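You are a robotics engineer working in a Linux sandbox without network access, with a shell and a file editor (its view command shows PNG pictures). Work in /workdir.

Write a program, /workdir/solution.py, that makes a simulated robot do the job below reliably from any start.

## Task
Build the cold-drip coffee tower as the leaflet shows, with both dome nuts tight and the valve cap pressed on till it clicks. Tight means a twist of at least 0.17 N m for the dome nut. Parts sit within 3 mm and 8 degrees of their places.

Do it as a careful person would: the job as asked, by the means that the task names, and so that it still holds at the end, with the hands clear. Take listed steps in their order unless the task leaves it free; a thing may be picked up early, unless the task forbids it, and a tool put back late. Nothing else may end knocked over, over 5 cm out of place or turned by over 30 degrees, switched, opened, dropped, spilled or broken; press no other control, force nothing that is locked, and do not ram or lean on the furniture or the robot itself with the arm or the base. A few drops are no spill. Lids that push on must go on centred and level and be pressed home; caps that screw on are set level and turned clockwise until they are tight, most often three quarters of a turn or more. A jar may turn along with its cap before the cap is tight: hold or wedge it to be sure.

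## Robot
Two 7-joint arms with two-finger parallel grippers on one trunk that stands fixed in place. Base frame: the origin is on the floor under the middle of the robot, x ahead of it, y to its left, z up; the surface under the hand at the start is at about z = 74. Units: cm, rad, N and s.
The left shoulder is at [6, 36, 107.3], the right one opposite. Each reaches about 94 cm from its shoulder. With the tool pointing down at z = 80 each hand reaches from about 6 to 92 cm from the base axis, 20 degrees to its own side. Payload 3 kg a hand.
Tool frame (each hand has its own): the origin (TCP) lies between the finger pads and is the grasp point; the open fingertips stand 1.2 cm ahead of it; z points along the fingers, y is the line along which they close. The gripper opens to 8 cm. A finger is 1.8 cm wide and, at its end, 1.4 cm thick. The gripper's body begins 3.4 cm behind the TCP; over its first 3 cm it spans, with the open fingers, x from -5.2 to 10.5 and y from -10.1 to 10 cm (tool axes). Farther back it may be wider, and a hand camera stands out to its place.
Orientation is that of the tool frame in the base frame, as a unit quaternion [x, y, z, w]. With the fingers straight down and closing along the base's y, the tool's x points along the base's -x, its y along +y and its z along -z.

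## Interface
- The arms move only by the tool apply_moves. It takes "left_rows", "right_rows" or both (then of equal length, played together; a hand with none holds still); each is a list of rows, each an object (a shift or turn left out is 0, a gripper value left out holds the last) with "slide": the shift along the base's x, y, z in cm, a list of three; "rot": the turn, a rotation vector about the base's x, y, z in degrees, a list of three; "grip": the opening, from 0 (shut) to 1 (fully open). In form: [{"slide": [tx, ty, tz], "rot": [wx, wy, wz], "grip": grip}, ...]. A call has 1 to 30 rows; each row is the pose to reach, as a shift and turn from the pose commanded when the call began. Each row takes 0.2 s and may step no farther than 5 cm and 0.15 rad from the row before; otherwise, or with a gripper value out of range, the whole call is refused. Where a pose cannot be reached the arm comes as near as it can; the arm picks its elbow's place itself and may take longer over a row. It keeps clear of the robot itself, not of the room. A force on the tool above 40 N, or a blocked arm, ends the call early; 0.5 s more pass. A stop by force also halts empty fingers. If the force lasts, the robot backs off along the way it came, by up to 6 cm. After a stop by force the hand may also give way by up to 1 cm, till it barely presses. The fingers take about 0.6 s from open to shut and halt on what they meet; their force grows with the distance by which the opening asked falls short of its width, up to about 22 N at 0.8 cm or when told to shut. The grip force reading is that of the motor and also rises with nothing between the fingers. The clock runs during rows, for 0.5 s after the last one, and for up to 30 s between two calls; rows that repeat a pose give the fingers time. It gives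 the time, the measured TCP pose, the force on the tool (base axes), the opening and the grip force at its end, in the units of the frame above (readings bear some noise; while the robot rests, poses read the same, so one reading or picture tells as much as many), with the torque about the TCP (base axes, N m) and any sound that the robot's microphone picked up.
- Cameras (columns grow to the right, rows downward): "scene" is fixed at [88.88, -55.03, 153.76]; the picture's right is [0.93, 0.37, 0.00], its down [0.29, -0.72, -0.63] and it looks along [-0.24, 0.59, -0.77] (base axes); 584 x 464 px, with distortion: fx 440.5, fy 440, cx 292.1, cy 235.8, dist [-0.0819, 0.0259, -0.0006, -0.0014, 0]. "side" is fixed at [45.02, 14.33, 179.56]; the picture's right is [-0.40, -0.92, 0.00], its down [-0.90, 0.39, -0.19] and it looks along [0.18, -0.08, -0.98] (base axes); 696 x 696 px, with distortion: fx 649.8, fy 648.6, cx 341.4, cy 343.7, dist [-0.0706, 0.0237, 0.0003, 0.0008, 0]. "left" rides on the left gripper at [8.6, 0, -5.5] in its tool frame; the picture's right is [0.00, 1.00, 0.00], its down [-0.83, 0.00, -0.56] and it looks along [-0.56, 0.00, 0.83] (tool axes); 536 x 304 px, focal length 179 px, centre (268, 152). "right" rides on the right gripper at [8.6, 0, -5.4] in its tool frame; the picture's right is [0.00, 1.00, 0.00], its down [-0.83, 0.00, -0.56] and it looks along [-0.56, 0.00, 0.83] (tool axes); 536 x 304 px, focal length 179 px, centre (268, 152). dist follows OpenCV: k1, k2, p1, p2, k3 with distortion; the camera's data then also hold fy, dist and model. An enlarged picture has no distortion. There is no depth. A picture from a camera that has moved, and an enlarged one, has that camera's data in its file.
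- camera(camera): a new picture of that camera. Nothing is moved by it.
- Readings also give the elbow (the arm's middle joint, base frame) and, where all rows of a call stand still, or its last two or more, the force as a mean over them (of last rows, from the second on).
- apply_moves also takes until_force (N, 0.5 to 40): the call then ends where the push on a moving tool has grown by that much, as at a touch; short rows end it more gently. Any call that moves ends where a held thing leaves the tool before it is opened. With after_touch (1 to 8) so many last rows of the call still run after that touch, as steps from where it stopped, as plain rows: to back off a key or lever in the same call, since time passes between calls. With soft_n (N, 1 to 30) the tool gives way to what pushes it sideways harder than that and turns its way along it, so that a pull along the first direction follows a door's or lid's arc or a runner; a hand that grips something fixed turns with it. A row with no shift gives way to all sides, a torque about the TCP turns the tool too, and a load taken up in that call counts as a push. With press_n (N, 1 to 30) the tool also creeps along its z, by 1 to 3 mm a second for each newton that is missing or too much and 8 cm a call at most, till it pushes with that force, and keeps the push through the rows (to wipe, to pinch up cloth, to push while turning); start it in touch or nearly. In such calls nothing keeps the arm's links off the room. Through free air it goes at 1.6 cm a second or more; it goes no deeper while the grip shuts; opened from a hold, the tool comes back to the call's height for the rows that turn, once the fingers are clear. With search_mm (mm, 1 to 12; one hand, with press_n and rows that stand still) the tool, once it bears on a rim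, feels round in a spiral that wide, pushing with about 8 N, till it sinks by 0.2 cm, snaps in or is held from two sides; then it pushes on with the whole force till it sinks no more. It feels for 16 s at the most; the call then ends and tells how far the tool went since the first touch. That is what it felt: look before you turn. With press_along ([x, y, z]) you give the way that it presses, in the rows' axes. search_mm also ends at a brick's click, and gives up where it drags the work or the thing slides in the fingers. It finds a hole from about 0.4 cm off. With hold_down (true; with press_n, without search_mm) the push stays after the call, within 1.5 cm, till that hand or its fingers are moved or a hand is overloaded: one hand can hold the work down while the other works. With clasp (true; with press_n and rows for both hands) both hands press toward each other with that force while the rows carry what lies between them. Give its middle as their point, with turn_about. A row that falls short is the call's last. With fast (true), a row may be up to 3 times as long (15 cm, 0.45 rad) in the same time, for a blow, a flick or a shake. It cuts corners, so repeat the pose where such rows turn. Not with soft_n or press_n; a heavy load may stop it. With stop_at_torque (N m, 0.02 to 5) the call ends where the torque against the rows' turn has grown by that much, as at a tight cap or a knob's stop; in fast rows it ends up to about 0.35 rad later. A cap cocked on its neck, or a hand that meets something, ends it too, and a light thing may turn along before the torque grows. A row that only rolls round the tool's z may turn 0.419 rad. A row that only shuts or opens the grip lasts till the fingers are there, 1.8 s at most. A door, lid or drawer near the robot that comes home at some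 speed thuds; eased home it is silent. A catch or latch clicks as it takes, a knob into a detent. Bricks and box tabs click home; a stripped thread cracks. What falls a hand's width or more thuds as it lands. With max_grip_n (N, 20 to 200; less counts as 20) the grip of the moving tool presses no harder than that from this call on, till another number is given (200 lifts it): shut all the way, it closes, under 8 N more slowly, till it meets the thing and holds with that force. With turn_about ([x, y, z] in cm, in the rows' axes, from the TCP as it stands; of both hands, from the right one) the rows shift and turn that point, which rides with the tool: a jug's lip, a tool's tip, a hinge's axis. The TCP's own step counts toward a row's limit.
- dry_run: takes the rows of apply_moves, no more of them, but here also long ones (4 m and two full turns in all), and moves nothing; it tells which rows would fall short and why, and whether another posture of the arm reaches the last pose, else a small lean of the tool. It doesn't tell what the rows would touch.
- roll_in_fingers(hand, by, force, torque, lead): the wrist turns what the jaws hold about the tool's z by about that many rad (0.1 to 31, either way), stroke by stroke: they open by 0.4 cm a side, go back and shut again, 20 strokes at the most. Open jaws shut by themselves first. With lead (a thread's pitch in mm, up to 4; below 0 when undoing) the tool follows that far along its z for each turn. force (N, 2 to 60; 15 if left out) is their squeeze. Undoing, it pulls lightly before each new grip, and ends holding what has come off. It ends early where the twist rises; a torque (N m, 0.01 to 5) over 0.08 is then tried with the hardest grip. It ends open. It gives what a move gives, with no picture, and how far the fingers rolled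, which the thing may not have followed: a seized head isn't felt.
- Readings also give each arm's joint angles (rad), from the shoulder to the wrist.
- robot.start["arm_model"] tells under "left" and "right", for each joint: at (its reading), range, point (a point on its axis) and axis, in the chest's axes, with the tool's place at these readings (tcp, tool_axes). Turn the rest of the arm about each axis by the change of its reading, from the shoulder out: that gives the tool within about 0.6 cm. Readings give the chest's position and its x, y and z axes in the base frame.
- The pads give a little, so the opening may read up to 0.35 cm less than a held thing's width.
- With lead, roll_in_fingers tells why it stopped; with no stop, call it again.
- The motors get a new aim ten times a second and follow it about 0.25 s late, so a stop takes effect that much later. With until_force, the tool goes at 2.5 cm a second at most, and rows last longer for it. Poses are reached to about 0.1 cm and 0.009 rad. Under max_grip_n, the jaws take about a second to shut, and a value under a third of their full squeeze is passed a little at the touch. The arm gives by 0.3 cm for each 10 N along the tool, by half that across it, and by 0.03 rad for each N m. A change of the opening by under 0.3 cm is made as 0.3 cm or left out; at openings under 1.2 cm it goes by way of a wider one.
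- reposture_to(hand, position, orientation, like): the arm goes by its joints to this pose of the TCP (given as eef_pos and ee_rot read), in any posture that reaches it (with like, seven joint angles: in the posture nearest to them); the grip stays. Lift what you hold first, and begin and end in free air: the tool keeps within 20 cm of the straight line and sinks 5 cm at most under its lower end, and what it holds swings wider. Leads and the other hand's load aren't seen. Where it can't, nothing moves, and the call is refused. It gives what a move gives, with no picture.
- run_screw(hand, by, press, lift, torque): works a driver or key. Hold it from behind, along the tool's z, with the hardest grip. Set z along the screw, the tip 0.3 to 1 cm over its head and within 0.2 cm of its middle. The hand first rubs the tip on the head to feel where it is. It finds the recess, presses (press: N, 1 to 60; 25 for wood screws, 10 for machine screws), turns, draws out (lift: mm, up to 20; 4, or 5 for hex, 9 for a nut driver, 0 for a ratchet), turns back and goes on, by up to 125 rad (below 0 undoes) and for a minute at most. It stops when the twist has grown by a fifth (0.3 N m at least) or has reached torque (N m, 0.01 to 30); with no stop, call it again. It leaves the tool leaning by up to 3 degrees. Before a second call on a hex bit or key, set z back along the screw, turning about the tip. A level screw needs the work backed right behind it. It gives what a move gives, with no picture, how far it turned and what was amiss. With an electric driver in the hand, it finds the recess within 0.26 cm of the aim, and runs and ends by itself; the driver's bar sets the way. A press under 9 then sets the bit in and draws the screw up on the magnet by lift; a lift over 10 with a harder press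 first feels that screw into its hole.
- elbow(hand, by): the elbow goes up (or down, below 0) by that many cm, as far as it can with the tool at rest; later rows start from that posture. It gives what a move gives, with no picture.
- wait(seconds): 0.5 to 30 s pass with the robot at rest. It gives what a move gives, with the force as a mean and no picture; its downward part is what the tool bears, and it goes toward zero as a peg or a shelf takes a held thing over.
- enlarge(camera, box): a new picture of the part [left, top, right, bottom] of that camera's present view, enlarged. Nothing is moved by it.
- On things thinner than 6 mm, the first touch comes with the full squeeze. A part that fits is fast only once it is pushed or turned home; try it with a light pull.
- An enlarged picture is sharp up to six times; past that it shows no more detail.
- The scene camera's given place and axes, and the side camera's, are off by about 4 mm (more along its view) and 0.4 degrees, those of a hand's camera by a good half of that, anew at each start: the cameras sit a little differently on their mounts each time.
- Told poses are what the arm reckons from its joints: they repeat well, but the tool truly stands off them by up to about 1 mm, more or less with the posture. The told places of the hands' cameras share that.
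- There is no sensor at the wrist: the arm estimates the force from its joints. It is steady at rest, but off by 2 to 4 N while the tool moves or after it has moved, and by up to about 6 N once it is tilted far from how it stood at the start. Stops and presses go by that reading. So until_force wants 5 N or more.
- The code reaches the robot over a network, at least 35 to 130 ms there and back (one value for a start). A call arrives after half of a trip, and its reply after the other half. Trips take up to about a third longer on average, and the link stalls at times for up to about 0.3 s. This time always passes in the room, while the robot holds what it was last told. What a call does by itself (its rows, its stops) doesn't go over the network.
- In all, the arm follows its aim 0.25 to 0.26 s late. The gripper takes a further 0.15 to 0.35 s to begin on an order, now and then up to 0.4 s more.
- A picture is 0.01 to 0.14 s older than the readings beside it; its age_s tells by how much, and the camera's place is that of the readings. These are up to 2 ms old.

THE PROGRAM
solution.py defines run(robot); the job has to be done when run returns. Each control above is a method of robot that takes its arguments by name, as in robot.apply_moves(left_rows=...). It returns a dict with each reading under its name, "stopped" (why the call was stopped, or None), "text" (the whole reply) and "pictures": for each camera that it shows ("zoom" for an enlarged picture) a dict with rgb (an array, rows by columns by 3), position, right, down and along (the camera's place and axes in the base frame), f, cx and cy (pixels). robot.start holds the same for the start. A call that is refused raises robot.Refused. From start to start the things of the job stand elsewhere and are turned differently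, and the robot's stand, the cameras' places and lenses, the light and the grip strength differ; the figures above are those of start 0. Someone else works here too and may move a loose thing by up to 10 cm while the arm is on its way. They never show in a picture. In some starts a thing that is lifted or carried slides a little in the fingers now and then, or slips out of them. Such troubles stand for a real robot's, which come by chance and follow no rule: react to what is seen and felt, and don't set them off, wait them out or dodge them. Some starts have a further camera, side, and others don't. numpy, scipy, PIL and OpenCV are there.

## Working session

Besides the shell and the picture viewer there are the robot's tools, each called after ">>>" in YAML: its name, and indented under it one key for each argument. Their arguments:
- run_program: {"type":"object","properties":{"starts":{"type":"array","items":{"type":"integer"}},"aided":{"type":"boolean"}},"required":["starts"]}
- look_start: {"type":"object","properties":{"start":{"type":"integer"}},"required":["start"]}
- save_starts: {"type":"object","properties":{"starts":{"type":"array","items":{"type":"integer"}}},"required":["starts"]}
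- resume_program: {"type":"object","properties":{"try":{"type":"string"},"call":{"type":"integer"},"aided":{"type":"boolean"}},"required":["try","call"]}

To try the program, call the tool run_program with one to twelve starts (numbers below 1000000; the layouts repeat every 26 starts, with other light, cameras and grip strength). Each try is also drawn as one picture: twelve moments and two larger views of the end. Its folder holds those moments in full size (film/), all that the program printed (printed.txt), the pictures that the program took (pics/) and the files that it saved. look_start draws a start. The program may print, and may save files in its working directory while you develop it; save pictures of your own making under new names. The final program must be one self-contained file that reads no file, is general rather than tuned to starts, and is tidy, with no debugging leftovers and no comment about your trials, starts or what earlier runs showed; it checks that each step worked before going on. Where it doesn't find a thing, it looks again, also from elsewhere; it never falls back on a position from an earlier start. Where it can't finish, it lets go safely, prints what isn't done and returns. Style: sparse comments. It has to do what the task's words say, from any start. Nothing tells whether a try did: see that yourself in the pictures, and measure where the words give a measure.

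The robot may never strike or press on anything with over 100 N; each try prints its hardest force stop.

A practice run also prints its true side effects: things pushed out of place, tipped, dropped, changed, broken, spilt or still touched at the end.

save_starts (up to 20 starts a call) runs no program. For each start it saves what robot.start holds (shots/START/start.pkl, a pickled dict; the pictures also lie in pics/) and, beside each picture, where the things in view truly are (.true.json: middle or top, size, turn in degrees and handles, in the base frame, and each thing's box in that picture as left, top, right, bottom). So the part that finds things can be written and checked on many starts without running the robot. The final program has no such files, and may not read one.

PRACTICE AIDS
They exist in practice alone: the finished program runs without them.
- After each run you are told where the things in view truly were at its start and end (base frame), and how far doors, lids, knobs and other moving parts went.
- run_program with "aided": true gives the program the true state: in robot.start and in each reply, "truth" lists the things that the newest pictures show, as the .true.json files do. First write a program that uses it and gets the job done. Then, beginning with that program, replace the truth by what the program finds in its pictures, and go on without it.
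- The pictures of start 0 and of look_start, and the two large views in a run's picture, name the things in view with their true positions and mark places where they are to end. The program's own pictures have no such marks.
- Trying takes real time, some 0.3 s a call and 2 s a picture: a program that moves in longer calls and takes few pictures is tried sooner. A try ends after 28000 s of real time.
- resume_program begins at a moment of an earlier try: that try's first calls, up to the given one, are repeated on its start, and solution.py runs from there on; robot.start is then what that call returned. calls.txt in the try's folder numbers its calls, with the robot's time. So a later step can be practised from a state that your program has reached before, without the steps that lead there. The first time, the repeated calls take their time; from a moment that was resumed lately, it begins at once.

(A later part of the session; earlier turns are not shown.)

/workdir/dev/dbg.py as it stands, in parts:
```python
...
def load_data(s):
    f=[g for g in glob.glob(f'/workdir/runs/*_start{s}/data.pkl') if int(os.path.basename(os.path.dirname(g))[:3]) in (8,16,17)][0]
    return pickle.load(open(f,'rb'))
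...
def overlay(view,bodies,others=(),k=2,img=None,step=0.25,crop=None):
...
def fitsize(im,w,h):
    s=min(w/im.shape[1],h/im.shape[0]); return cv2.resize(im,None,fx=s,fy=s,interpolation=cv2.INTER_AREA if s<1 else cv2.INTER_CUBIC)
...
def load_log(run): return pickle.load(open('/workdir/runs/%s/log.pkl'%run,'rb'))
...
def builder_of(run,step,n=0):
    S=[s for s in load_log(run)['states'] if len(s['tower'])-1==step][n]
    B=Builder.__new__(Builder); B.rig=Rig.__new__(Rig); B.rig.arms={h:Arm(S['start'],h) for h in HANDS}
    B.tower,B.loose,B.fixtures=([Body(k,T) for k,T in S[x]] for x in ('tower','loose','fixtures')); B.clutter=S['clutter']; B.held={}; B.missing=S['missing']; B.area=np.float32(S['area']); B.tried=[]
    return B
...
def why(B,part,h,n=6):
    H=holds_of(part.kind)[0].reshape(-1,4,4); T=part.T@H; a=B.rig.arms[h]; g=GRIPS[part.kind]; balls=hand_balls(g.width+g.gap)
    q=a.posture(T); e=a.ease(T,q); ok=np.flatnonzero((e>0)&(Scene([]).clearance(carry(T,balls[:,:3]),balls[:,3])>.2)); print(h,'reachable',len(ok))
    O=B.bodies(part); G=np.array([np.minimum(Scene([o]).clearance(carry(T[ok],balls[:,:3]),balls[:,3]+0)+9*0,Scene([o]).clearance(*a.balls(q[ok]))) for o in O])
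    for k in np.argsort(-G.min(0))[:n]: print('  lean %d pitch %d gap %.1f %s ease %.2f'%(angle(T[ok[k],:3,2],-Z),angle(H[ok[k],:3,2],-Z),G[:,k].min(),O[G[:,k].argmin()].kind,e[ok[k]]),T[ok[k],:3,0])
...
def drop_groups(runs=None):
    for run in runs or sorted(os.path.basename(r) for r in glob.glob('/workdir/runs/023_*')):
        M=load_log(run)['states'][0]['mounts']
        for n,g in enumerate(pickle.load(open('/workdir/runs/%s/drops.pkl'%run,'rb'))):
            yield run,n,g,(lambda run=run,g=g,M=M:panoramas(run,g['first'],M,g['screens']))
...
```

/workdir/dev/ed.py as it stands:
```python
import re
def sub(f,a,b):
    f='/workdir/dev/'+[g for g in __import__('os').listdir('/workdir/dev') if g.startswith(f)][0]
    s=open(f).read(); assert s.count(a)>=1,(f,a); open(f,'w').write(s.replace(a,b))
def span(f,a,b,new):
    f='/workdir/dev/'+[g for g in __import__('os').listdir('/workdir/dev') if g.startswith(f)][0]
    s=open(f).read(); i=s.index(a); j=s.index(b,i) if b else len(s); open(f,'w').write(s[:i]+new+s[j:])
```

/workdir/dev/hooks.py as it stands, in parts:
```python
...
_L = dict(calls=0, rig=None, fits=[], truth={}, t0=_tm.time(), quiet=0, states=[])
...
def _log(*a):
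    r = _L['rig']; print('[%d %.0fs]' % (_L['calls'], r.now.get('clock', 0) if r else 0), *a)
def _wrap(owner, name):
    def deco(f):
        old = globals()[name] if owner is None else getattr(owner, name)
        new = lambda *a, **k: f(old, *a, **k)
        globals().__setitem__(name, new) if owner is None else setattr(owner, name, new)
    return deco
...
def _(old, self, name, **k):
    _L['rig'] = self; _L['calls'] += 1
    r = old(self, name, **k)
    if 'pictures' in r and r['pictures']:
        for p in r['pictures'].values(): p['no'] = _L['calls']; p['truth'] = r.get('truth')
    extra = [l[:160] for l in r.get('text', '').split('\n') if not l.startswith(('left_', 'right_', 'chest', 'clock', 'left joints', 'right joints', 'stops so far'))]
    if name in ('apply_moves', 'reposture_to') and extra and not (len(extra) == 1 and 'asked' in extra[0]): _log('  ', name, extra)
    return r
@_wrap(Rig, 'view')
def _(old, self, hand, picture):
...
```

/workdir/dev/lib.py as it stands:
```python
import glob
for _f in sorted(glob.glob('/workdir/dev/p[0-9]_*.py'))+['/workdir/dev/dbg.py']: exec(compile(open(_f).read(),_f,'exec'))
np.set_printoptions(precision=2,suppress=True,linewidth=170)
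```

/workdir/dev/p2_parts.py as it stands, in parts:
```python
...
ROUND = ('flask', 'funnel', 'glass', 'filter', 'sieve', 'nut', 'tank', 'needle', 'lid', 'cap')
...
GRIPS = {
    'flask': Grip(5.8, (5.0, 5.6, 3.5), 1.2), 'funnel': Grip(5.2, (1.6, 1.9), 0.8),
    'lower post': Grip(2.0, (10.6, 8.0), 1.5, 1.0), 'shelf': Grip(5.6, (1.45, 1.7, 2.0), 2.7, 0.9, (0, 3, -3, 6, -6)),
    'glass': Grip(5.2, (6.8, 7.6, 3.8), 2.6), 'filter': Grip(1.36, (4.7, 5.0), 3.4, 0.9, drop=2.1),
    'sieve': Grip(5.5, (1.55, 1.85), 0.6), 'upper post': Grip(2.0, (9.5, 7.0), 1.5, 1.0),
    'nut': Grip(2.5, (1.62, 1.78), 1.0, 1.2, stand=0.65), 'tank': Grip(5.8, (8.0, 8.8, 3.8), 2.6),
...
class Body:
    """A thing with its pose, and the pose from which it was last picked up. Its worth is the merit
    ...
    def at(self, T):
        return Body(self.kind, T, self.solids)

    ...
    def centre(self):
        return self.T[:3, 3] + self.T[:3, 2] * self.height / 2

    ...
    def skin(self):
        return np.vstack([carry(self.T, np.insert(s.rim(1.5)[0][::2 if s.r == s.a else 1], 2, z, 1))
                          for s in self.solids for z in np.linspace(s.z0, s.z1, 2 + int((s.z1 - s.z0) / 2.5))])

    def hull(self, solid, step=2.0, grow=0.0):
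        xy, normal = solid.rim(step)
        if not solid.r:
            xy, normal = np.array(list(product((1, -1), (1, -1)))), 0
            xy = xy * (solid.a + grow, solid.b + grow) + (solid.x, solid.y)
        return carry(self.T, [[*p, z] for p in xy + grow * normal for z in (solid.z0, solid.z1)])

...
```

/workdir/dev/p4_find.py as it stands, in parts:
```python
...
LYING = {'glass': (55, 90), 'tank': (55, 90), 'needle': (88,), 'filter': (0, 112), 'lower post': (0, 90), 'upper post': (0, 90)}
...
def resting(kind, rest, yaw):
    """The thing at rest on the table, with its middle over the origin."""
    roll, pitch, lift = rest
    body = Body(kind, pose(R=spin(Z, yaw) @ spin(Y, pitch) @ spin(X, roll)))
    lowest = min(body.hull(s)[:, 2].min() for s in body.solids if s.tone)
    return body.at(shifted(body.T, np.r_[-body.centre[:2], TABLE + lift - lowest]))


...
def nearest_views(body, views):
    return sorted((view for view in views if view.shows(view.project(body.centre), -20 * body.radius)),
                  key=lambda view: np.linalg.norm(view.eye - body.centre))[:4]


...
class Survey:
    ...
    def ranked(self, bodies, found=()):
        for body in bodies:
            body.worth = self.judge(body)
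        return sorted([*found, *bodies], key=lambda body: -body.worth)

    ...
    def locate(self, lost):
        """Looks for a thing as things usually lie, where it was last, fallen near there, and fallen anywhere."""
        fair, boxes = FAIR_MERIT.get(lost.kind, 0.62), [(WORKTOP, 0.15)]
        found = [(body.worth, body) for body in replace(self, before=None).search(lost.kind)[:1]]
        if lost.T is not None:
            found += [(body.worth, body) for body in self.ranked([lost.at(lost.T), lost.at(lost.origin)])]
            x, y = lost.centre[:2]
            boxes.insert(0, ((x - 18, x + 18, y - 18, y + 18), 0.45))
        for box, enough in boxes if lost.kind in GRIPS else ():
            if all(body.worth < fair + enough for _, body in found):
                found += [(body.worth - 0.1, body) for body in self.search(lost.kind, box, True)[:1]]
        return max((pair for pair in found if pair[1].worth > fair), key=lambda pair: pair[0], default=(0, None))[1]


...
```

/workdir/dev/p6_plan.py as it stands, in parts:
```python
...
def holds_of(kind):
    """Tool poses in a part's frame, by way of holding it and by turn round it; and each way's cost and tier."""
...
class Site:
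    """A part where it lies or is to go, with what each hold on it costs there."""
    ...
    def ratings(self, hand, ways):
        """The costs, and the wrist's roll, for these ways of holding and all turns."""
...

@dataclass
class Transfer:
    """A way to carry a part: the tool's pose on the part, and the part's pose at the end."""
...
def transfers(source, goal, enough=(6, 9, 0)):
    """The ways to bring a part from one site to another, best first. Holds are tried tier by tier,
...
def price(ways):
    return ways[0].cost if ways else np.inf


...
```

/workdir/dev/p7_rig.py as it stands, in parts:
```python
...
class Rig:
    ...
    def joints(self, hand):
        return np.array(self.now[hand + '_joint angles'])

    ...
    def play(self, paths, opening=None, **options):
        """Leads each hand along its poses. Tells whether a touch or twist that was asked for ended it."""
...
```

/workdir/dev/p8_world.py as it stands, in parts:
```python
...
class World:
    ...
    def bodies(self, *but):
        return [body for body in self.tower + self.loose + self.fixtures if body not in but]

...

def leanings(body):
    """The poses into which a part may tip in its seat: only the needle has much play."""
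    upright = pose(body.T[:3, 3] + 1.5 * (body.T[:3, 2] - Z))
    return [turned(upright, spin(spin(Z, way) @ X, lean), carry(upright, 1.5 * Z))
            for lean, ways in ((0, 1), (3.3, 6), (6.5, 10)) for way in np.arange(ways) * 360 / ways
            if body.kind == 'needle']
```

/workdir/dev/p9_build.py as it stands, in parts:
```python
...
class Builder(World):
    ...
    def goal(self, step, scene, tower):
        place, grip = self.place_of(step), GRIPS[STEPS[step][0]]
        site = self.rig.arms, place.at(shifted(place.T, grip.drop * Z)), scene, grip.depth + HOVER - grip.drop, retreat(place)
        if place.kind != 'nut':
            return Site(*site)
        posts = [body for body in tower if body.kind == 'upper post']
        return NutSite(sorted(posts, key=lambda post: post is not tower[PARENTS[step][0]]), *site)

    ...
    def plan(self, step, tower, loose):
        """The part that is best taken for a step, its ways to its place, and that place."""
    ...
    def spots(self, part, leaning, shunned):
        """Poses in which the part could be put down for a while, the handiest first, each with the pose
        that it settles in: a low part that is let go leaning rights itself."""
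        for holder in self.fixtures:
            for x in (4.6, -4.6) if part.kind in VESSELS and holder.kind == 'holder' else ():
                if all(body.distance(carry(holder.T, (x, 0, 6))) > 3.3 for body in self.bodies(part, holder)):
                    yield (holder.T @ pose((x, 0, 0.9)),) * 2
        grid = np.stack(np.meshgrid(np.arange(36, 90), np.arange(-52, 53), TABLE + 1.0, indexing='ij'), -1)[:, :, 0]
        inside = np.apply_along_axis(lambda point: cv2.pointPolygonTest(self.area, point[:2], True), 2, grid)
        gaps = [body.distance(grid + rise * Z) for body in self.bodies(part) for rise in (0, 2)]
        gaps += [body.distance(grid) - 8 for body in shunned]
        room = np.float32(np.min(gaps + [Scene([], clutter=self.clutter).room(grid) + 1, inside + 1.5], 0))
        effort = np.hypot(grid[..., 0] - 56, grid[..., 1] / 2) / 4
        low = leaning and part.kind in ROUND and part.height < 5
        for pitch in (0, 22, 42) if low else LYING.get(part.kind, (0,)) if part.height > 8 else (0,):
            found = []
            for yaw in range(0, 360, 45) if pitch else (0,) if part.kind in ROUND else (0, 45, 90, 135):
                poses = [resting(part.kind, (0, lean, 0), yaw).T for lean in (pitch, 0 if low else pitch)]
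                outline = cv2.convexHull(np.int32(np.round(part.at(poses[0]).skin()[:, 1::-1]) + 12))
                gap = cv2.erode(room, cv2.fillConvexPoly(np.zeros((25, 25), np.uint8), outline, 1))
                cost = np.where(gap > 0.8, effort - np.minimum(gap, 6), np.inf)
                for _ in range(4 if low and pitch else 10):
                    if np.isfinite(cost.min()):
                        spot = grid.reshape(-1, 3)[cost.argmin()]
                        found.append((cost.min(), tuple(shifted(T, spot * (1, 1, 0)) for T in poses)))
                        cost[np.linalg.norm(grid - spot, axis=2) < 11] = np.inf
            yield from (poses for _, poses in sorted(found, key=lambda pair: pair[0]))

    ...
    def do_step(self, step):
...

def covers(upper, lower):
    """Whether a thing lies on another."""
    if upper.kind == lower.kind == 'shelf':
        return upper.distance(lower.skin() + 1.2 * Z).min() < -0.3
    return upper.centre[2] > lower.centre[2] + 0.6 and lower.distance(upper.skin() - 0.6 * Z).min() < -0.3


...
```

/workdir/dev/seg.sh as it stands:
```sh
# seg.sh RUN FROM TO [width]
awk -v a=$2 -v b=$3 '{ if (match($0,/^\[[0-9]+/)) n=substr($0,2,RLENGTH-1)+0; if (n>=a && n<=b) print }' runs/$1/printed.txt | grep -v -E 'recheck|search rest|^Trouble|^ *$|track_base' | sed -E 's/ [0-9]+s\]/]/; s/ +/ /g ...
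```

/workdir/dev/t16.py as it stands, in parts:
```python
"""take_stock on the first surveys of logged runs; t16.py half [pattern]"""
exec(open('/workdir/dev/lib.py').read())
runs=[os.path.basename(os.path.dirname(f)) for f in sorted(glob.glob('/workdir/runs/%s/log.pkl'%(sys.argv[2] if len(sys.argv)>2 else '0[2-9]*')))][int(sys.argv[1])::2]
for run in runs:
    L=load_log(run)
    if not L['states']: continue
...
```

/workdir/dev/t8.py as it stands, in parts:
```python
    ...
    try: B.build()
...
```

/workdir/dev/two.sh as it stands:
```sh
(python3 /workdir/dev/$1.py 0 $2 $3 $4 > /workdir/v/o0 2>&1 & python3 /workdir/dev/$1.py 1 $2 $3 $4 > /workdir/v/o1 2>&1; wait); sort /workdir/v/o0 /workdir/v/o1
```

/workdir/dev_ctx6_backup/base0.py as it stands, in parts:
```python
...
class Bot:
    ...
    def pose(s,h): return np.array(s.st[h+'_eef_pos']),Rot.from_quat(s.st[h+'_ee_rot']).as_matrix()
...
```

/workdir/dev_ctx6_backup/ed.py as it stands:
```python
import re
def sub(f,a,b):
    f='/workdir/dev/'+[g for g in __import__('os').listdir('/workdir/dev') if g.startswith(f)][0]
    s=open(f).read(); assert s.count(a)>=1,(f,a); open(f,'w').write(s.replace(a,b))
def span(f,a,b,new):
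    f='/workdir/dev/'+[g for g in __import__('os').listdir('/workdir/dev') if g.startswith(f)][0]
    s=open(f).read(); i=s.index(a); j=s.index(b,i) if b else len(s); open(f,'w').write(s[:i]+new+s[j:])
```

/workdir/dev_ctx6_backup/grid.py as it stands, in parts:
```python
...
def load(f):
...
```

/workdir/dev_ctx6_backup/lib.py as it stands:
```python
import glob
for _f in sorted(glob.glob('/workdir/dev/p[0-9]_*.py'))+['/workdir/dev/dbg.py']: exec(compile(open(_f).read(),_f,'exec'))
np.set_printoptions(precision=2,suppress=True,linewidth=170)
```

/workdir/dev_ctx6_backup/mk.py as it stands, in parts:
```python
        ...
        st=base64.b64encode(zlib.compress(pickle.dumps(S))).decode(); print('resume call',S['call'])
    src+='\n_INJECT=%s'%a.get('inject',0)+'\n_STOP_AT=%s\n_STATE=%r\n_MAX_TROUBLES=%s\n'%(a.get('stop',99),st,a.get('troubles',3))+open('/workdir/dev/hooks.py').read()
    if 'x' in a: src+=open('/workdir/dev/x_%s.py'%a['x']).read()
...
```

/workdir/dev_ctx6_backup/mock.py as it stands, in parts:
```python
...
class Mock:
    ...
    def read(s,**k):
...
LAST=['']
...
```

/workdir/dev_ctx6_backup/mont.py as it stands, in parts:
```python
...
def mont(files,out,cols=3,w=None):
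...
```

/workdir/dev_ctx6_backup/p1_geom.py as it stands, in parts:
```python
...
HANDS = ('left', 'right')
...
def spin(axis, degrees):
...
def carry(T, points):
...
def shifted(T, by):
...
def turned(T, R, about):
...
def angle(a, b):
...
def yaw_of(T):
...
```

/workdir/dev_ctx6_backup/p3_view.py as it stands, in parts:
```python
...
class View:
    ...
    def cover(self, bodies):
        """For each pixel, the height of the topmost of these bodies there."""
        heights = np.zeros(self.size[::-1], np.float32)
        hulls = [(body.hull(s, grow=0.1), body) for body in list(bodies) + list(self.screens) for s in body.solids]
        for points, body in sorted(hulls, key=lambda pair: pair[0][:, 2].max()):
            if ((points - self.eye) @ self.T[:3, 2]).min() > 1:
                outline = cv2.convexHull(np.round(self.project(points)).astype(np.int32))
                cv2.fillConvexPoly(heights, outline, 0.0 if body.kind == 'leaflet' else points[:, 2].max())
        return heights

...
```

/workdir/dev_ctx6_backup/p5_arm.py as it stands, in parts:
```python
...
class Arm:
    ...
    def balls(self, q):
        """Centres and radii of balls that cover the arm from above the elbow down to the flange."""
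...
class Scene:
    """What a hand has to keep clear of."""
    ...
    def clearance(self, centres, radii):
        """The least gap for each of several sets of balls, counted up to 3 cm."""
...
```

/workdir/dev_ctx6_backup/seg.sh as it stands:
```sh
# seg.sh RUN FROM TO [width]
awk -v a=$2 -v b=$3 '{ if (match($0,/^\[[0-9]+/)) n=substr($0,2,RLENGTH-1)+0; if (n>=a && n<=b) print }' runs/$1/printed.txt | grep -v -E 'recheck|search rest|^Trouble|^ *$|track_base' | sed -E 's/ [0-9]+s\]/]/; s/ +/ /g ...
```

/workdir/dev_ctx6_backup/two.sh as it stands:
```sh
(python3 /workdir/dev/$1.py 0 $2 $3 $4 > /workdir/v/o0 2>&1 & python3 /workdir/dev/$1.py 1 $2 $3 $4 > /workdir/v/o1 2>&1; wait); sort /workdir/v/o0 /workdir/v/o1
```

View /workdir/v/a.png

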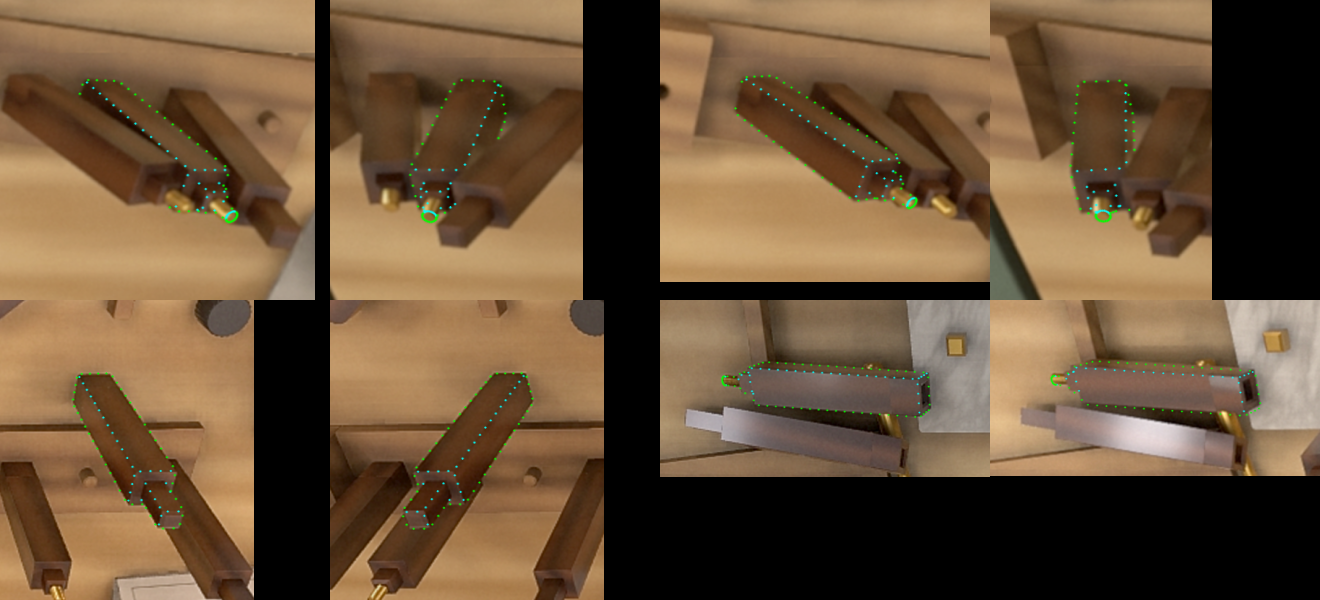

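```bash
cd /workdir; python3 - <<'E'
exec(open('/workdir/dev/ed.py').read())
sub('p3',"""        hulls = [(body.hull(s, grow=0.1), body) for body in list(bodies) + list(self.screens) for s in body.solids]
""","""        hulls = [(body.hull(replace(s, z0=z, z1=min(z + 3.5, s.z1)), grow=0.1), body)
                 for body in [*bodies, *self.screens] for s in body.solids for z in np.arange(s.z0, s.z1, 3.5)]
""")
sub('p4',"self.ranked([lost.at(lost.T), lost.at(lost.origin)])]","self.ranked([lost.at(T) for T in [lost.T, *leanings(lost)]])]")
sub('p4',"@dataclass\nclass Survey:",'''def tipped(T, leans):
    """An upright part's pose, and the same tipped to all sides by these angles, each with the number of sides."""
    return [turned(T, spin(spin(Z, way) @ X, lean), carry(T, 1.5 * Z))
            for lean, ways in ((0, 1),) + leans for way in np.arange(ways) * 360 / ways]


@dataclass
class Survey:''')
sub('p4',"""            found += [(body.worth, body) for body in self.ranked([lost.at(T) for T in [lost.T, *leanings(lost)]])]
""","""            poses = [lost.T] + tipped(lost.origin, ((7, 6), (15, 12), (24, 18)) * (lost.height > 10))
            found += [(body.worth, body) for body in self.ranked([lost.at(T) for T in poses])]
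""")
span('p8','def leanings(',None,'''def leanings(body):
    """The poses into which a part may tip in its seat: only the needle has much play."""
    upright = pose(body.T[:3, 3] + 1.5 * (body.T[:3, 2] - Z))
    return tipped(upright, ((3.3, 6), (6.5, 10))) if body.kind == 'needle' else []
''')
E
cat > dev/tmp.py <<'E'
exec(open('/workdir/dev/lib.py').read())
R=[r for h in '01' for r in pickle.load(open('/workdir/v/ref%s.pkl'%h,'rb'))]
for kind in GRIPS: print(kind,' '.join('%d%s'%(angle(r[3][:3,2],Z),'^'*int(Body(kind,r[3]).skin()[:,2].min()>74.5)) for r in R if r[2]==kind))
E
python3 dev/tmp.py;python3 dev/t17.py lower:1:0:0  2>&1 | tail -22 | cut -c1-220
```

```text
flask 0 0^ 0 0 0^ 12^ 0 0 50 0
funnel 0 0 0^ 121 178 0 0 0
lower post 0^ 85^ 101 98 0 0^ 0 89 89 0 81 92^ 82 89 0^ 0^ 96 88 88 89
shelf 90 0 7 0^ 0 8 178 7 6^ 0^ 0^ 17 2 1^ 11 0^ 11
glass 90 89 89 89 86 89 89 88
filter 0 110 110 110 111 61 0 0 0^ 10^ 10^
sieve 0 0 0 0
upper post 96 84^ 89 98 14^ 26^ 97 89 65 103^ 74^ 77 0^ 98^ 0 90
nut 89 89 0 0 0 0 0 12^
tank 92 90 0 90 89 89
needle 89 89 91 90 90 101 89 89 89
lid 0^ 0 0 26 0 0 0 0 0
cap 
lower:1:0:0 [ 79.62 -23.75  80.8 ] judge 0.96 shows 0.96 before 0.15 borne True near []
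  cands [(1, 2.4, 20), (3, 1.7, 129), (8, 2.7, 149), (12, 2.0, 109), (17, 2.5, 119), (19, 0.5, 178), (28, 0.2, 1), (34, 2.5, 50)] 40
  plain [] 40
```

```bash
cd /workdir; export OMP_NUM_THREADS=1 OPENBLAS_NUM_THREADS=1; cat > dev/t18.py <<'E'
"""mock planning from a logged state: t18.py run:step:n ..."""
exec(open('/workdir/dev/mock.py').read())
_pd=Builder.put_down
def pd(self,hand,end):
    part=self.held[hand][0]; _pd(self,hand,end); part.worth=.9
    if part.height<5 and part.kind in ROUND: part.T=shifted(resting(part.kind,(0,0,0),0).T,part.centre*(1,1,0))
Builder.put_down=pd
for a in sys.argv[1:]:
    run,step,n=a.split(':'); step=int(step); s=int(run.split('start')[1])%26; S=builder_of(run,step,int(n))
    D=load_data(s if s<20 else 0); D['start'].update([x for x in load_log(run)['states']][0]['start']); M=Mock(D); B=M.b=Builder(M); t=time.time()
    B.tower,B.loose,B.fixtures,B.clutter,B.area=S.tower,S.loose,S.fixtures,S.clutter,S.area
    for h in HANDS: M.q[h]=M.A[h].home_joints.copy()
    B.rig.now.update(M.read()); res='ok '
    try: B.do_step(step)
    except Trouble: res='BAD '+LAST[0][:30]
    except Exception: res='BUG '+traceback.format_exc()[-500:]
    print(a,res,'%.0fs'%(time.time()-t),' | '.join(x for x in M.notes if x!='R' and not x[1:].isdigit()),flush=True)
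E
(python3 dev/t18.py 024_start58:3:1 024_start66:5:3 024_start66:5:4 024_start68:14:1 024_start68:10:0 024_start71:10:0 > v/o5 2>&1 & python3 dev/t16.py 0 '024*' > v/o6 2>&1; python3 dev/t16.py 1 '024*' >> v/o6 2>&1; wait); cut -c1-300 v/o5 v/o6
```

```text
024_start58:3:1 ok  3s lower post r c6.9 lean 17/30 STAGE | lower post r c7.9 lean 15/75
024_start66:5:3 BAD no way is found to bring the g 6s 
024_start66:5:4 BAD no way is found to bring the g 5s 
024_start68:14:1 ok  1s 
024_start68:10:0 BAD no way is found to bring the s 4s 
024_start71:10:0 BAD no way is found to bring the s 9s needle r c8.1 lean 75/13 STAGE
024_start53 19s missing [] glass 0.77
024_start58 20s missing ['rest'] 
024_start63 18s missing [] 
024_start68 19s missing [] shelf 0.73
024_start55 18s missing [] 
024_start60 22s missing [] 
024_start66 20s missing ['rest'] 
024_start71 20s missing [] 
```

```bash
cd /workdir; cat > dev/t19.py <<'E'
exec(open('/workdir/dev/lib.py').read())
for a in sys.argv[1:]:
    run,step,n=a.split(':'); B=builder_of(run,int(step),int(n)); part,ways,goal=B.plan(int(step),B.tower,B.loose); print(a,part.kind,part.centre,'tilt %d'%angle(part.T[:3,2],Z),part.T[2,:3],price(ways),'base',B.tower[0].centre,'covered',[b.kind for b in B.loose if b is not part and covers(b,part)])
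    arms,scene=B.rig.arms,Scene(B.bodies(part),clutter=B.clutter); source=Site(arms,part,scene)
    holds,own,tiers=holds_of(part.kind)
    for h in HANDS: print('  ',h,'src',[int(np.isfinite(source.ratings(h,np.flatnonzero(tiers==t))[0]).sum()) for t in range(4)],'goal',[int(np.isfinite(goal.ratings(h,np.flatnonzero(tiers==t))[0]).sum()) for t in range(3)])
    for h in HANDS: why(B,part,h,2)
    n=0
    for T,settled in B.spots(part,True,()):
        w=transfers(source,Site(arms,part.at(T),scene),(6,9,9,0)); o=transfers(Site(arms,part.at(settled),goal.scene),goal,(6,0))
        print(part.at(T).centre[:2].round(),int(angle(T[:3,2],Z)),'%.1f %.1f'%(price(w),price(o)),end=' | '); n+=1
        if n>12: break
    print()
E
python3 dev/t19.py 024_start68:10:0 024_start71:10:0 024_start66:5:3 2>&1 | cut -c1-420; sh dev/seg.sh 024_start71 900 1100 150 | grep -E 'pick|TROUBLE|search shelf|DROP'; sh dev/seg.sh 024_start68 1290 1450 150 | grep -E 'pick|TROUBLE|search shelf|DROP'
```

```text
024_start68:10:0 shelf [ 51.11 -16.55  75.69] tilt 23 [-0.    0.4   0.91] inf base [64.42 15.28 76.02] covered []
   left src [0, 0, 0, 26] goal [128, 81, 185]
   right src [0, 0, 0, 24] goal [40, 51, 94]
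left reachable 36
  lean 1 pitch 22 gap 0.7 base ease 0.56 [-0.79 -0.61 -0.  ]
  lean 1 pitch 22 gap 0.7 base ease 0.73 [0.79 0.61 0.  ]
right reachable 34
  lean 1 pitch 22 gap 0.7 base ease 0.57 [-0.79 -0.61 -0.  ]
  lean 1 pitch 22 gap 0.7 base ease 0.61 [0.79 0.61 0.  ]
[56. -5.] 0 inf 3.4 | [55. -4.] 0 inf 2.4 | [53. -2.] 0 inf 1.3 | [52. -9.] 0 inf 3.2 | [59. 32.] 0 inf 2.0 | [54. 32.] 0 inf 1.3 | [50. 17.] 0 inf 2.4 | [ 47. -12.] 0 inf 4.9 | [76. 11.] 0 inf 5.8 | [45.  6.] 0 inf 1.2 | [49. 22.] 0 inf 1.2 | [61. 34.] 0 inf 1.2 | [62. 34.] 0 inf 1.9 | 
024_start71:10:0 shelf [ 80.39 -43.08  76.83] tilt 86 [0.   1.   0.05] inf base [73.86 -3.5  76.02] covered []
   left src [0, 0, 0, 0] goal [64, 55, 111]
   right src [0, 0, 0, 0] goal [94, 55, 128]
left reachable 0
right reachable 0
[62.  8.] 0 inf 4.4 | [59.  2.] 0 inf 1.4 | [59.  1.] 0 inf 1.2 | [63.  4.] 0 inf inf | [64. 18.] 0 inf 2.9 | [62. 19.] 0 inf 3.7 | [61. 23.] 0 inf 2.7 | [68. 12.] 0 inf 2.2 | [63. 24.] 0 inf 2.6 | [ 58. -34.] 0 inf 1.8 | [ 57. -36.] 0 inf 2.2 | [ 62. -38.] 0 inf 5.4 | [ 71. -36.] 0 inf 4.3 | 
024_start66:5:3 glass [76.88  5.53 77.24] tilt 44 [-0.7   0.01  0.71] inf base [69.47 -4.87 76.02] covered []
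   left src [0, 0, 0, 0] goal [164, 505, 2465]
   right src [0, 0, 0, 0] goal [202, 523, 2749]
left reachable 3095
  lean 21 pitch 55 gap 0.2 holder ease 0.29 [-0.96  0.18  0.22]
  lean 21 pitch 55 gap 0.2 holder ease 0.29 [ 0.96 -0.18 -0.22]
right reachable 2266
  lean 53 pitch 10 gap -0.0 tank ease 0.10 [-0.24  0.65 -0.72]
  lean 68 pitch 25 gap -0.3 lower post ease 0.33 [ 0.2  -0.34  0.92]
[75. 22.] 0 inf 0.3 | [75. 12.] 0 inf 0.4 | [59. 21.] 55 inf 3.1 | [61. 21.] 55 inf 4.2 | [58. 21.] 55 inf 4.3 | [56. 23.] 55 inf 3.3 | [58. 21.] 55 inf 3.2 | [58. 21.] 55 inf 3.2 | [58. 22.] 55 inf 4.5 | [59. 22.] 55 inf 5.7 | [52. -1.] 55 inf 3.2 | [53. -2.] 55 inf 3.2 | [53. -2.] 55 inf 3.2 | 
[901] pick upper post [59.95 3.94 75. ] tilt 89 right cost 7.4 lean 15/75 hold [-0.77 0. 9.71] to [73.6 -10.3 88.92]
[933] pick needle [83.61 -35.9 79.8 ] tilt 0 right cost 7.8 lean 75/13 hold [-0.2 -0.75 10.41] to [63.82 7.82 74.39]
[962] TROUBLE ('no way is found to bring the shelf to its place',) _run_code><module>>run>build>carry_on>do_step
[1012] search shelf [(0.84,[63.9,-28.3,76.1],0),(0.84,[63.9,-28.3,76.1],0)]
[1012] search shelf fallen [(0.87,[71.7,-43.0,76.8],86),(0.85,[72.3,-43.0,76.8],86)]
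[1016] pick shelf [63.91 -28.33 76.05] tilt 0 right cost 1.5 lean 0/0 hold [0. 0. 1.45] to [73.86 -3.5 98.92]
[1082] TROUBLE ('the shelf does not go into its seat',) run>build>carry_on>do_step>set_on>insert
[1298] pick upper post [59.76 3.35 75. ] tilt 89 left cost 4.0 lean 15/15 hold [-0.77 0. 0.97] to [43.9 -4. 75. ]
[1327] pick upper post [50.08 -3.98 75. ] tilt 90 right cost 7.7 lean 15/75 hold [-0.77 0. 9.71] to [64.4 8.41 88.92]
[1355] TROUBLE ('no way is found to bring the shelf to its place',) _run_code><module>>run>build>carry_on>do_step
[1405] search shelf [(0.24,[84.2,-49.0,75.1],5),(0.0,[51.1,-16.5,75.7],23)]
[1405] search shelf fallen [(0.83,[51.1,-16.5,75.7],23),(0.83,[51.1,-16.5,75.7],23)]
[1409] pick shelf [51.1 -16.54 75.7 ] tilt 23 left cost 9.5 lean 23/0 hold [-6. 0. 2.] to [64.42 15.28 98.92]
[1441] pick nut [58.29 0.31 74.86] tilt 0 left cost 6.2 lean 0/0 hold [0. 0. 1.78] to [64.55 21.93 100.12]
```

```bash
cd /workdir; export OMP_NUM_THREADS=1 OPENBLAS_NUM_THREADS=1; python3 - <<'E'
exec(open('/workdir/dev/ed.py').read())
span('p9',"        low = leaning and part.kind in ROUND","                outline = cv2",'''        for rest, settled in staging_rests(part, leaning):
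            found = []
            for yaw in range(0, 360 if any(rest) else 1 if part.kind in ROUND else 180, 45):
                poses = [resting(part.kind, (*tilts, 0), yaw).T for tilts in (rest, settled)]
''')
sub('p9',"range(4 if low and pitch else 10)","range(10 if rest == settled else 4)")
sub('p9',"def covers(",'''def staging_rests(part, leaning):
    """Roll and pitch at which a part may be let go on the table, each with those that it settles at."""
    if part.height > 8:
        return [((0, pitch),) * 2 for pitch in LYING[part.kind]]
    tilts = [(12, 0), (22, 0)] if part.kind == 'shelf' else [(0, 22), (0, 42)] if part.height < 5 else []
    return [(tilt, (0, 0)) for tilt in [(0, 0)] + tilts * leaning]


def covers(''')
sub('p9','''the handiest first, each with the pose
        that it settles in: a low part that is let go leaning rights itself."""''','''the handiest first, each with the pose
        that it settles in."""''')
s=open('/workdir/dev/t18.py').read().replace("if part.height<5 and part.kind in ROUND: part.T=shifted(resting(part.kind,(0,0,0),0).T,part.centre*(1,1,0))","if part.height<5: part.T=shifted(resting(part.kind,(0,0,0),yaw_of(part.T)).T,part.centre*(1,1,0))"); open('/workdir/dev/t18.py','w').write(s)
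s=open('/workdir/dev/t14.py').read().replace("if part.height<5 and part.kind in ROUND:","if part.height<5:").replace("resting(part.kind,(0,0,0),0)","resting(part.kind,(0,0,0),yaw_of(part.T))"); open('/workdir/dev/t14.py','w').write(s)
E
python3 dev/t18.py 024_start68:10:0 2>&1 | cut -c1-300; time sh dev/two.sh t14 all > v/t14.out; grep -c ' ok ' v/t14.out; grep -v ' ok ' v/t14.out | cut -c1-200
```

```text
024_start68:10:0 ok  2s shelf r c7.3 lean 11/0 STAGE
84
filter 5 0 t61 [60. -6. 77.] BAD no way is fo 11s nut l c1.6 lean 0/0 STAGE | tilt0
funnel 1 1 t179 [67. -2. 75.] BAD no way is fo 24s filter r c0.3 lean 0/0 STAGE | tilt0 | shelf l c8.6 lean 0/0 STAGE | tilt0 | nut r c1.6 lean 0/0 STAGE | tilt0
funnel 5 1 t121 [65. 26. 77.] BAD no way is fo 18s glass l c0.3 lean 0/0 STAGE | glass l c0.3 lean 0/0 STAGE | glass l c0.3 lean 0/0 STAGE
needle 4 1 t89 [ 71. -13.  75.] BAD no way is fo 1s 
shelf 0 0 t89 [ 55. -17.  78.] BAD no way is fo 10s nut l c1.6 lean 0/0 STAGE | tilt0
tank 4 1 t89 [79. -5. 77.] BAD no way is fo 2s 
upper post 10 1 t89 [ 80. -34.  75.] BAD no way is fo 11s needle r c7.8 lean 75/13 STAGE
real	2m38.882s
user	5m2.104s
sys	0m0.642s
```

```bash
cd /workdir; cat > dev/t20.py <<'E'
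"""pictures of the reference cases: t20.py kind:start:n:tilt"""
exec(open('/workdir/dev/lib.py').read())
R=[r for h in '01' for r in pickle.load(open('/workdir/v/ref%s.pkl'%h,'rb')) if r[5]>.5]; ims=[]
for a in sys.argv[1:]:
    kind,s,n,t=a.split(':'); run='023_start'+s; G=[r for r in R if r[:2]==(run,int(n))]
    _,_,kind,T,K,m,_=[r for r in G if kind in r[2] and abs(angle(r[3][:3,2],Z)-int(t))<2.1][0]
    V=[V for r,k,g,V in drop_groups([run]) if k==int(n)][0](); b=Body(kind,T); v=nearest_views(b,V)[0]
    im=overlay(v,[b],[],k=2,crop=90,step=.8); ims.append(fitsize(im,400,360))
mont(ims,'/workdir/v/a.png',4)
E
python3 dev/t20.py filter:5:0:61 funnel:1:1:179 funnel:5:1:121 needle:4:1:89 shelf:0:0:89 tank:4:1:89 upper:10:1:89 2>&1 | tail -3
```

```text
(no output)
```

View /workdir/v/a.png

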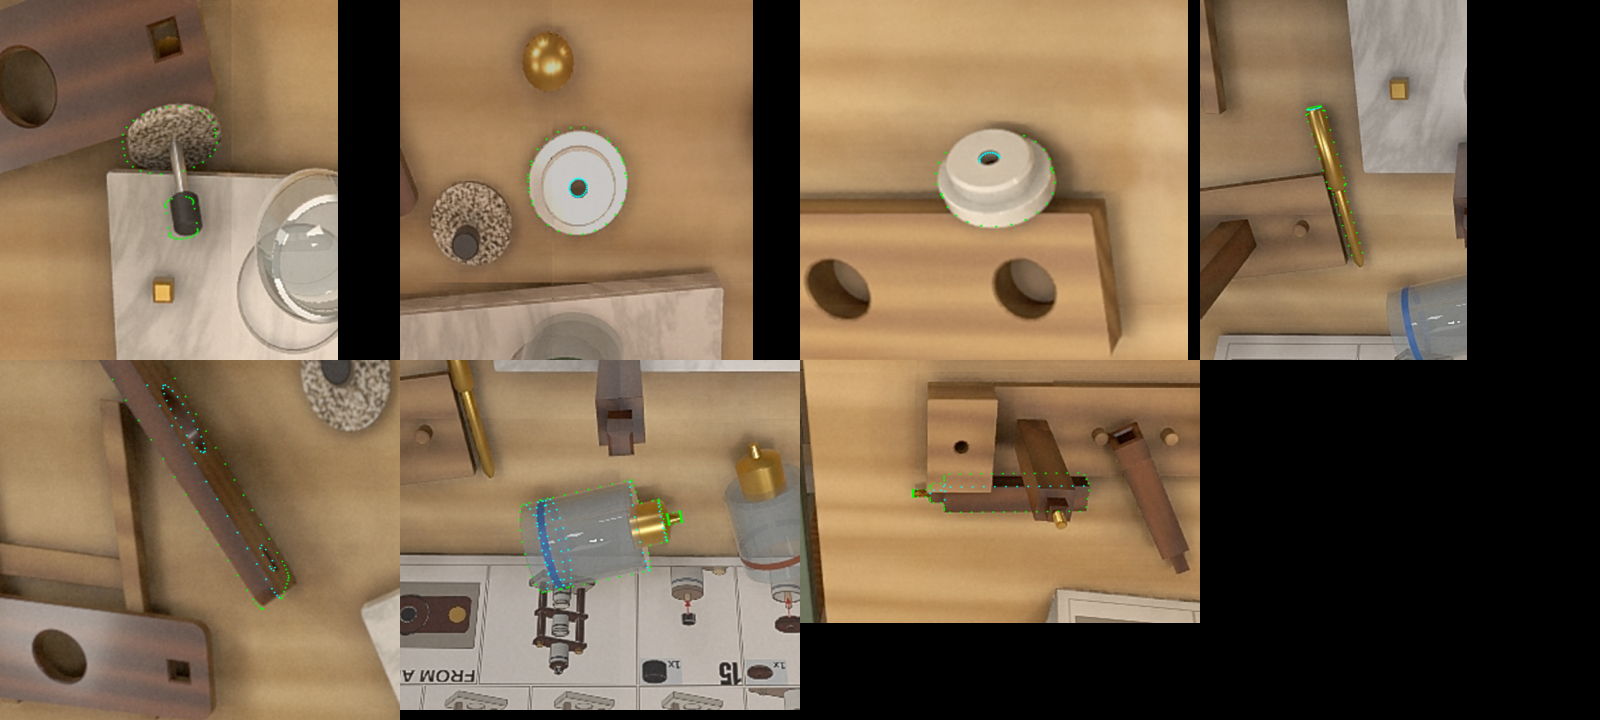

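```bash
cd /workdir; export OMP_NUM_THREADS=1 OPENBLAS_NUM_THREADS=1; cat dev/all.sh; sh dev/all.sh t8 2>&1 | sed -E 's/ \| t[0-9]+//g' | cut -c1-200
```

```text
export OMP_NUM_THREADS=1 OPENBLAS_NUM_THREADS=1; (python3 dev/$1.py 0 1 2 3 4 5 6 7 8 9 > v/o1.txt 2>&1 &  python3 dev/$1.py 10 11 12 13 14 15 16 17 18 19 > v/o2.txt 2>&1; wait); cat v/o1.txt v/o2.txt | head -c 12000
0 tower 17 sim 1045 real 25 nut r c6.2 lean 20/20 | nut l c3.2 lean 0/0
1 tower 17 sim 1055 real 24 glass l c7.6 lean 33/75 | nut r c6.1 lean 20/20 | nut r c6.7 lean 0/0
2 tower 17 sim 1052 real 24 nut r c3.7 lean 0/0 | nut r c4.8 lean 0/0
3 tower 17 sim 1054 real 24 nut r c4.2 lean 10/9 | nut r c7.3 lean 10/9
4 tower 17 sim 1036 real 25 nut r c3.8 lean 0/0 | nut l c6.2 lean 20/20
5 tower 17 sim 1057 real 24 nut r c3.7 lean 0/0 | nut l c5.8 lean 10/10 | tank r c7.1 lean 45/45
6 tower 17 sim 1104 real 28 tank l c6.2 lean 14/50 STAGE | nut l c6.6 lean 10/10 | nut l c6.3 lean 20/20
7 tower 17 sim 1108 real 23 tank l c5.8 lean 30/30 STAGE | nut r c3.5 lean 0/0 | nut l c6.1 lean 20/19
8 tower 0 sim 80 real 9 rt, stuck, shunned):
                      ~~~~~~~~~~^^^^^^^^^^^^^^^^^^^^^^
  File "/workdir/dev/p9_build.py", line 89, in spots
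    for rest, settled in staging_rests(part, leaning):
                         ~~~~~~~~~~~~~^^^^^^^^^^^^^^^
  File "/workdir/dev/p9_build.py", line 463, in staging_rests
    return [(tilt, (0, 0)) for tilt in [(0, 0)] + tilts * leaning]
                                                  ~~~~~~^~~~~~~~~
TypeError: can't multiply sequence by non-int of type 'numpy.bool'

9 tower 17 sim 1033 real 23 nut r c3.4 lean 0/0 | nut l c3.3 lean 0/0
10 tower 17 sim 1052 real 28 nut l c3.2 lean 0/0 | nut l c3.3 lean 0/0
11 tower 17 sim 1025 real 25 nut r c5.7 lean 10/9 | nut l c3.3 lean 0/0
12 tower 17 sim 1131 real 24 sieve l c3.1 lean 10/10 STAGE | tank l c8.5 lean 14/50 STAGE | nut r c3.5 lean 0/0 | nut l c3.1 lean 0/0
13 tower 17 sim 1075 real 22 nut r c3.6 lean 0/0 | nut l c5.2 lean 10/10 | cap l c7.5 lean 30/30
14 tower 17 sim 1071 real 21 cap r c3.2 lean 10/10 STAGE | nut r c2.8 lean 0/0 | nut l c4.9 lean 10/10
15 tower 17 sim 1070 real 22 nut r c3.9 lean 0/0 | nut r c6.1 lean 0/0
16 tower 17 sim 1171 real 31 glass l c7.3 lean 13/51 STAGE | sieve r c7.0 lean 30/30 | nut l c6.8 lean 0/0 | nut l c5.8 lean 20/20
17 tower 0 sim 79 real 9 rt, stuck, shunned):
                      ~~~~~~~~~~^^^^^^^^^^^^^^^^^^^^^^
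  File "/workdir/dev/p9_build.py", line 89, in spots
    for rest, settled in staging_rests(part, leaning):
                         ~~~~~~~~~~~~~^^^^^^^^^^^^^^^
  File "/workdir/dev/p9_build.py", line 463, in staging_rests
    return [(tilt, (0, 0)) for tilt in [(0, 0)] + tilts * leaning]
                                                  ~~~~~~^~~~~~~~~
TypeError: can't multiply sequence by non-int of type 'numpy.bool'

18 tower 17 sim 1114 real 25 cap r c2.4 lean 10/10 STAGE | nut r c2.8 lean 0/0 | nut r c6.3 lean 0/0
19 tower 17 sim 1146 real 25 glass l c5.5 lean 15/50 STAGE | lid l c7.5 lean 30/30 STAGE | cap r c8.7 lean 50/28 STAGE | nut r c4.2 lean 10/10 | nut r c6.4 lean 0/0
```

```bash
cd /workdir; export OMP_NUM_THREADS=1 OPENBLAS_NUM_THREADS=1; python3 - <<'E'
exec(open('/workdir/dev/ed.py').read())
sub('p9',"[(0, 0)] + tilts * leaning]","[(0, 0)] + (tilts if leaning else [])]")
s=open('/workdir/dev/hooks.py').read()
s=s.replace("""    return r
@_wrap(Rig, 'view')""","""    if name in ('apply_moves', 'reposture_to') and 'b' in _L:
        for h in HANDS:
            if h + '_rows' in k or k.get('hand') == h:
                c, rad = self.arms[h].balls(self.joints(h)[None]); G = [(float(Scene([b]).clearance(c, rad)[0]), b.kind) for b in _L['b'].bodies()]
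                if G and min(G)[0] < -0.2: _log('    ARM', h, min(G), Scene([]).clearance(c, rad))
    return r
@_wrap(Rig, 'view')""")
s+='''@_wrap(Builder, 'stands')
def _(old, *a):
    r = old(*a)
    if not r: _log('    NOT STANDING')
    return r
'''
open('/workdir/dev/hooks.py','w').write(s)
E
python3 dev/t8.py 8 & python3 dev/t8.py 17; wait; python3 dev/mk.py troubles=8
```

```text
17 tower 17 sim 1171 real 31 shelf r c5.7 lean 1/0 STAGE | tank l c7.9 lean 33/33 STAGE | nut l c6.2 lean 0/0 | t170 | t85 | nut l c4.7 lean 10/10 | t50 | t110
8 tower 17 sim 1108 real 82 nut r c3.2 lean 0/0 | t145 | t170 | nut r c9.2 lean 10/10 | t75 | t70
```

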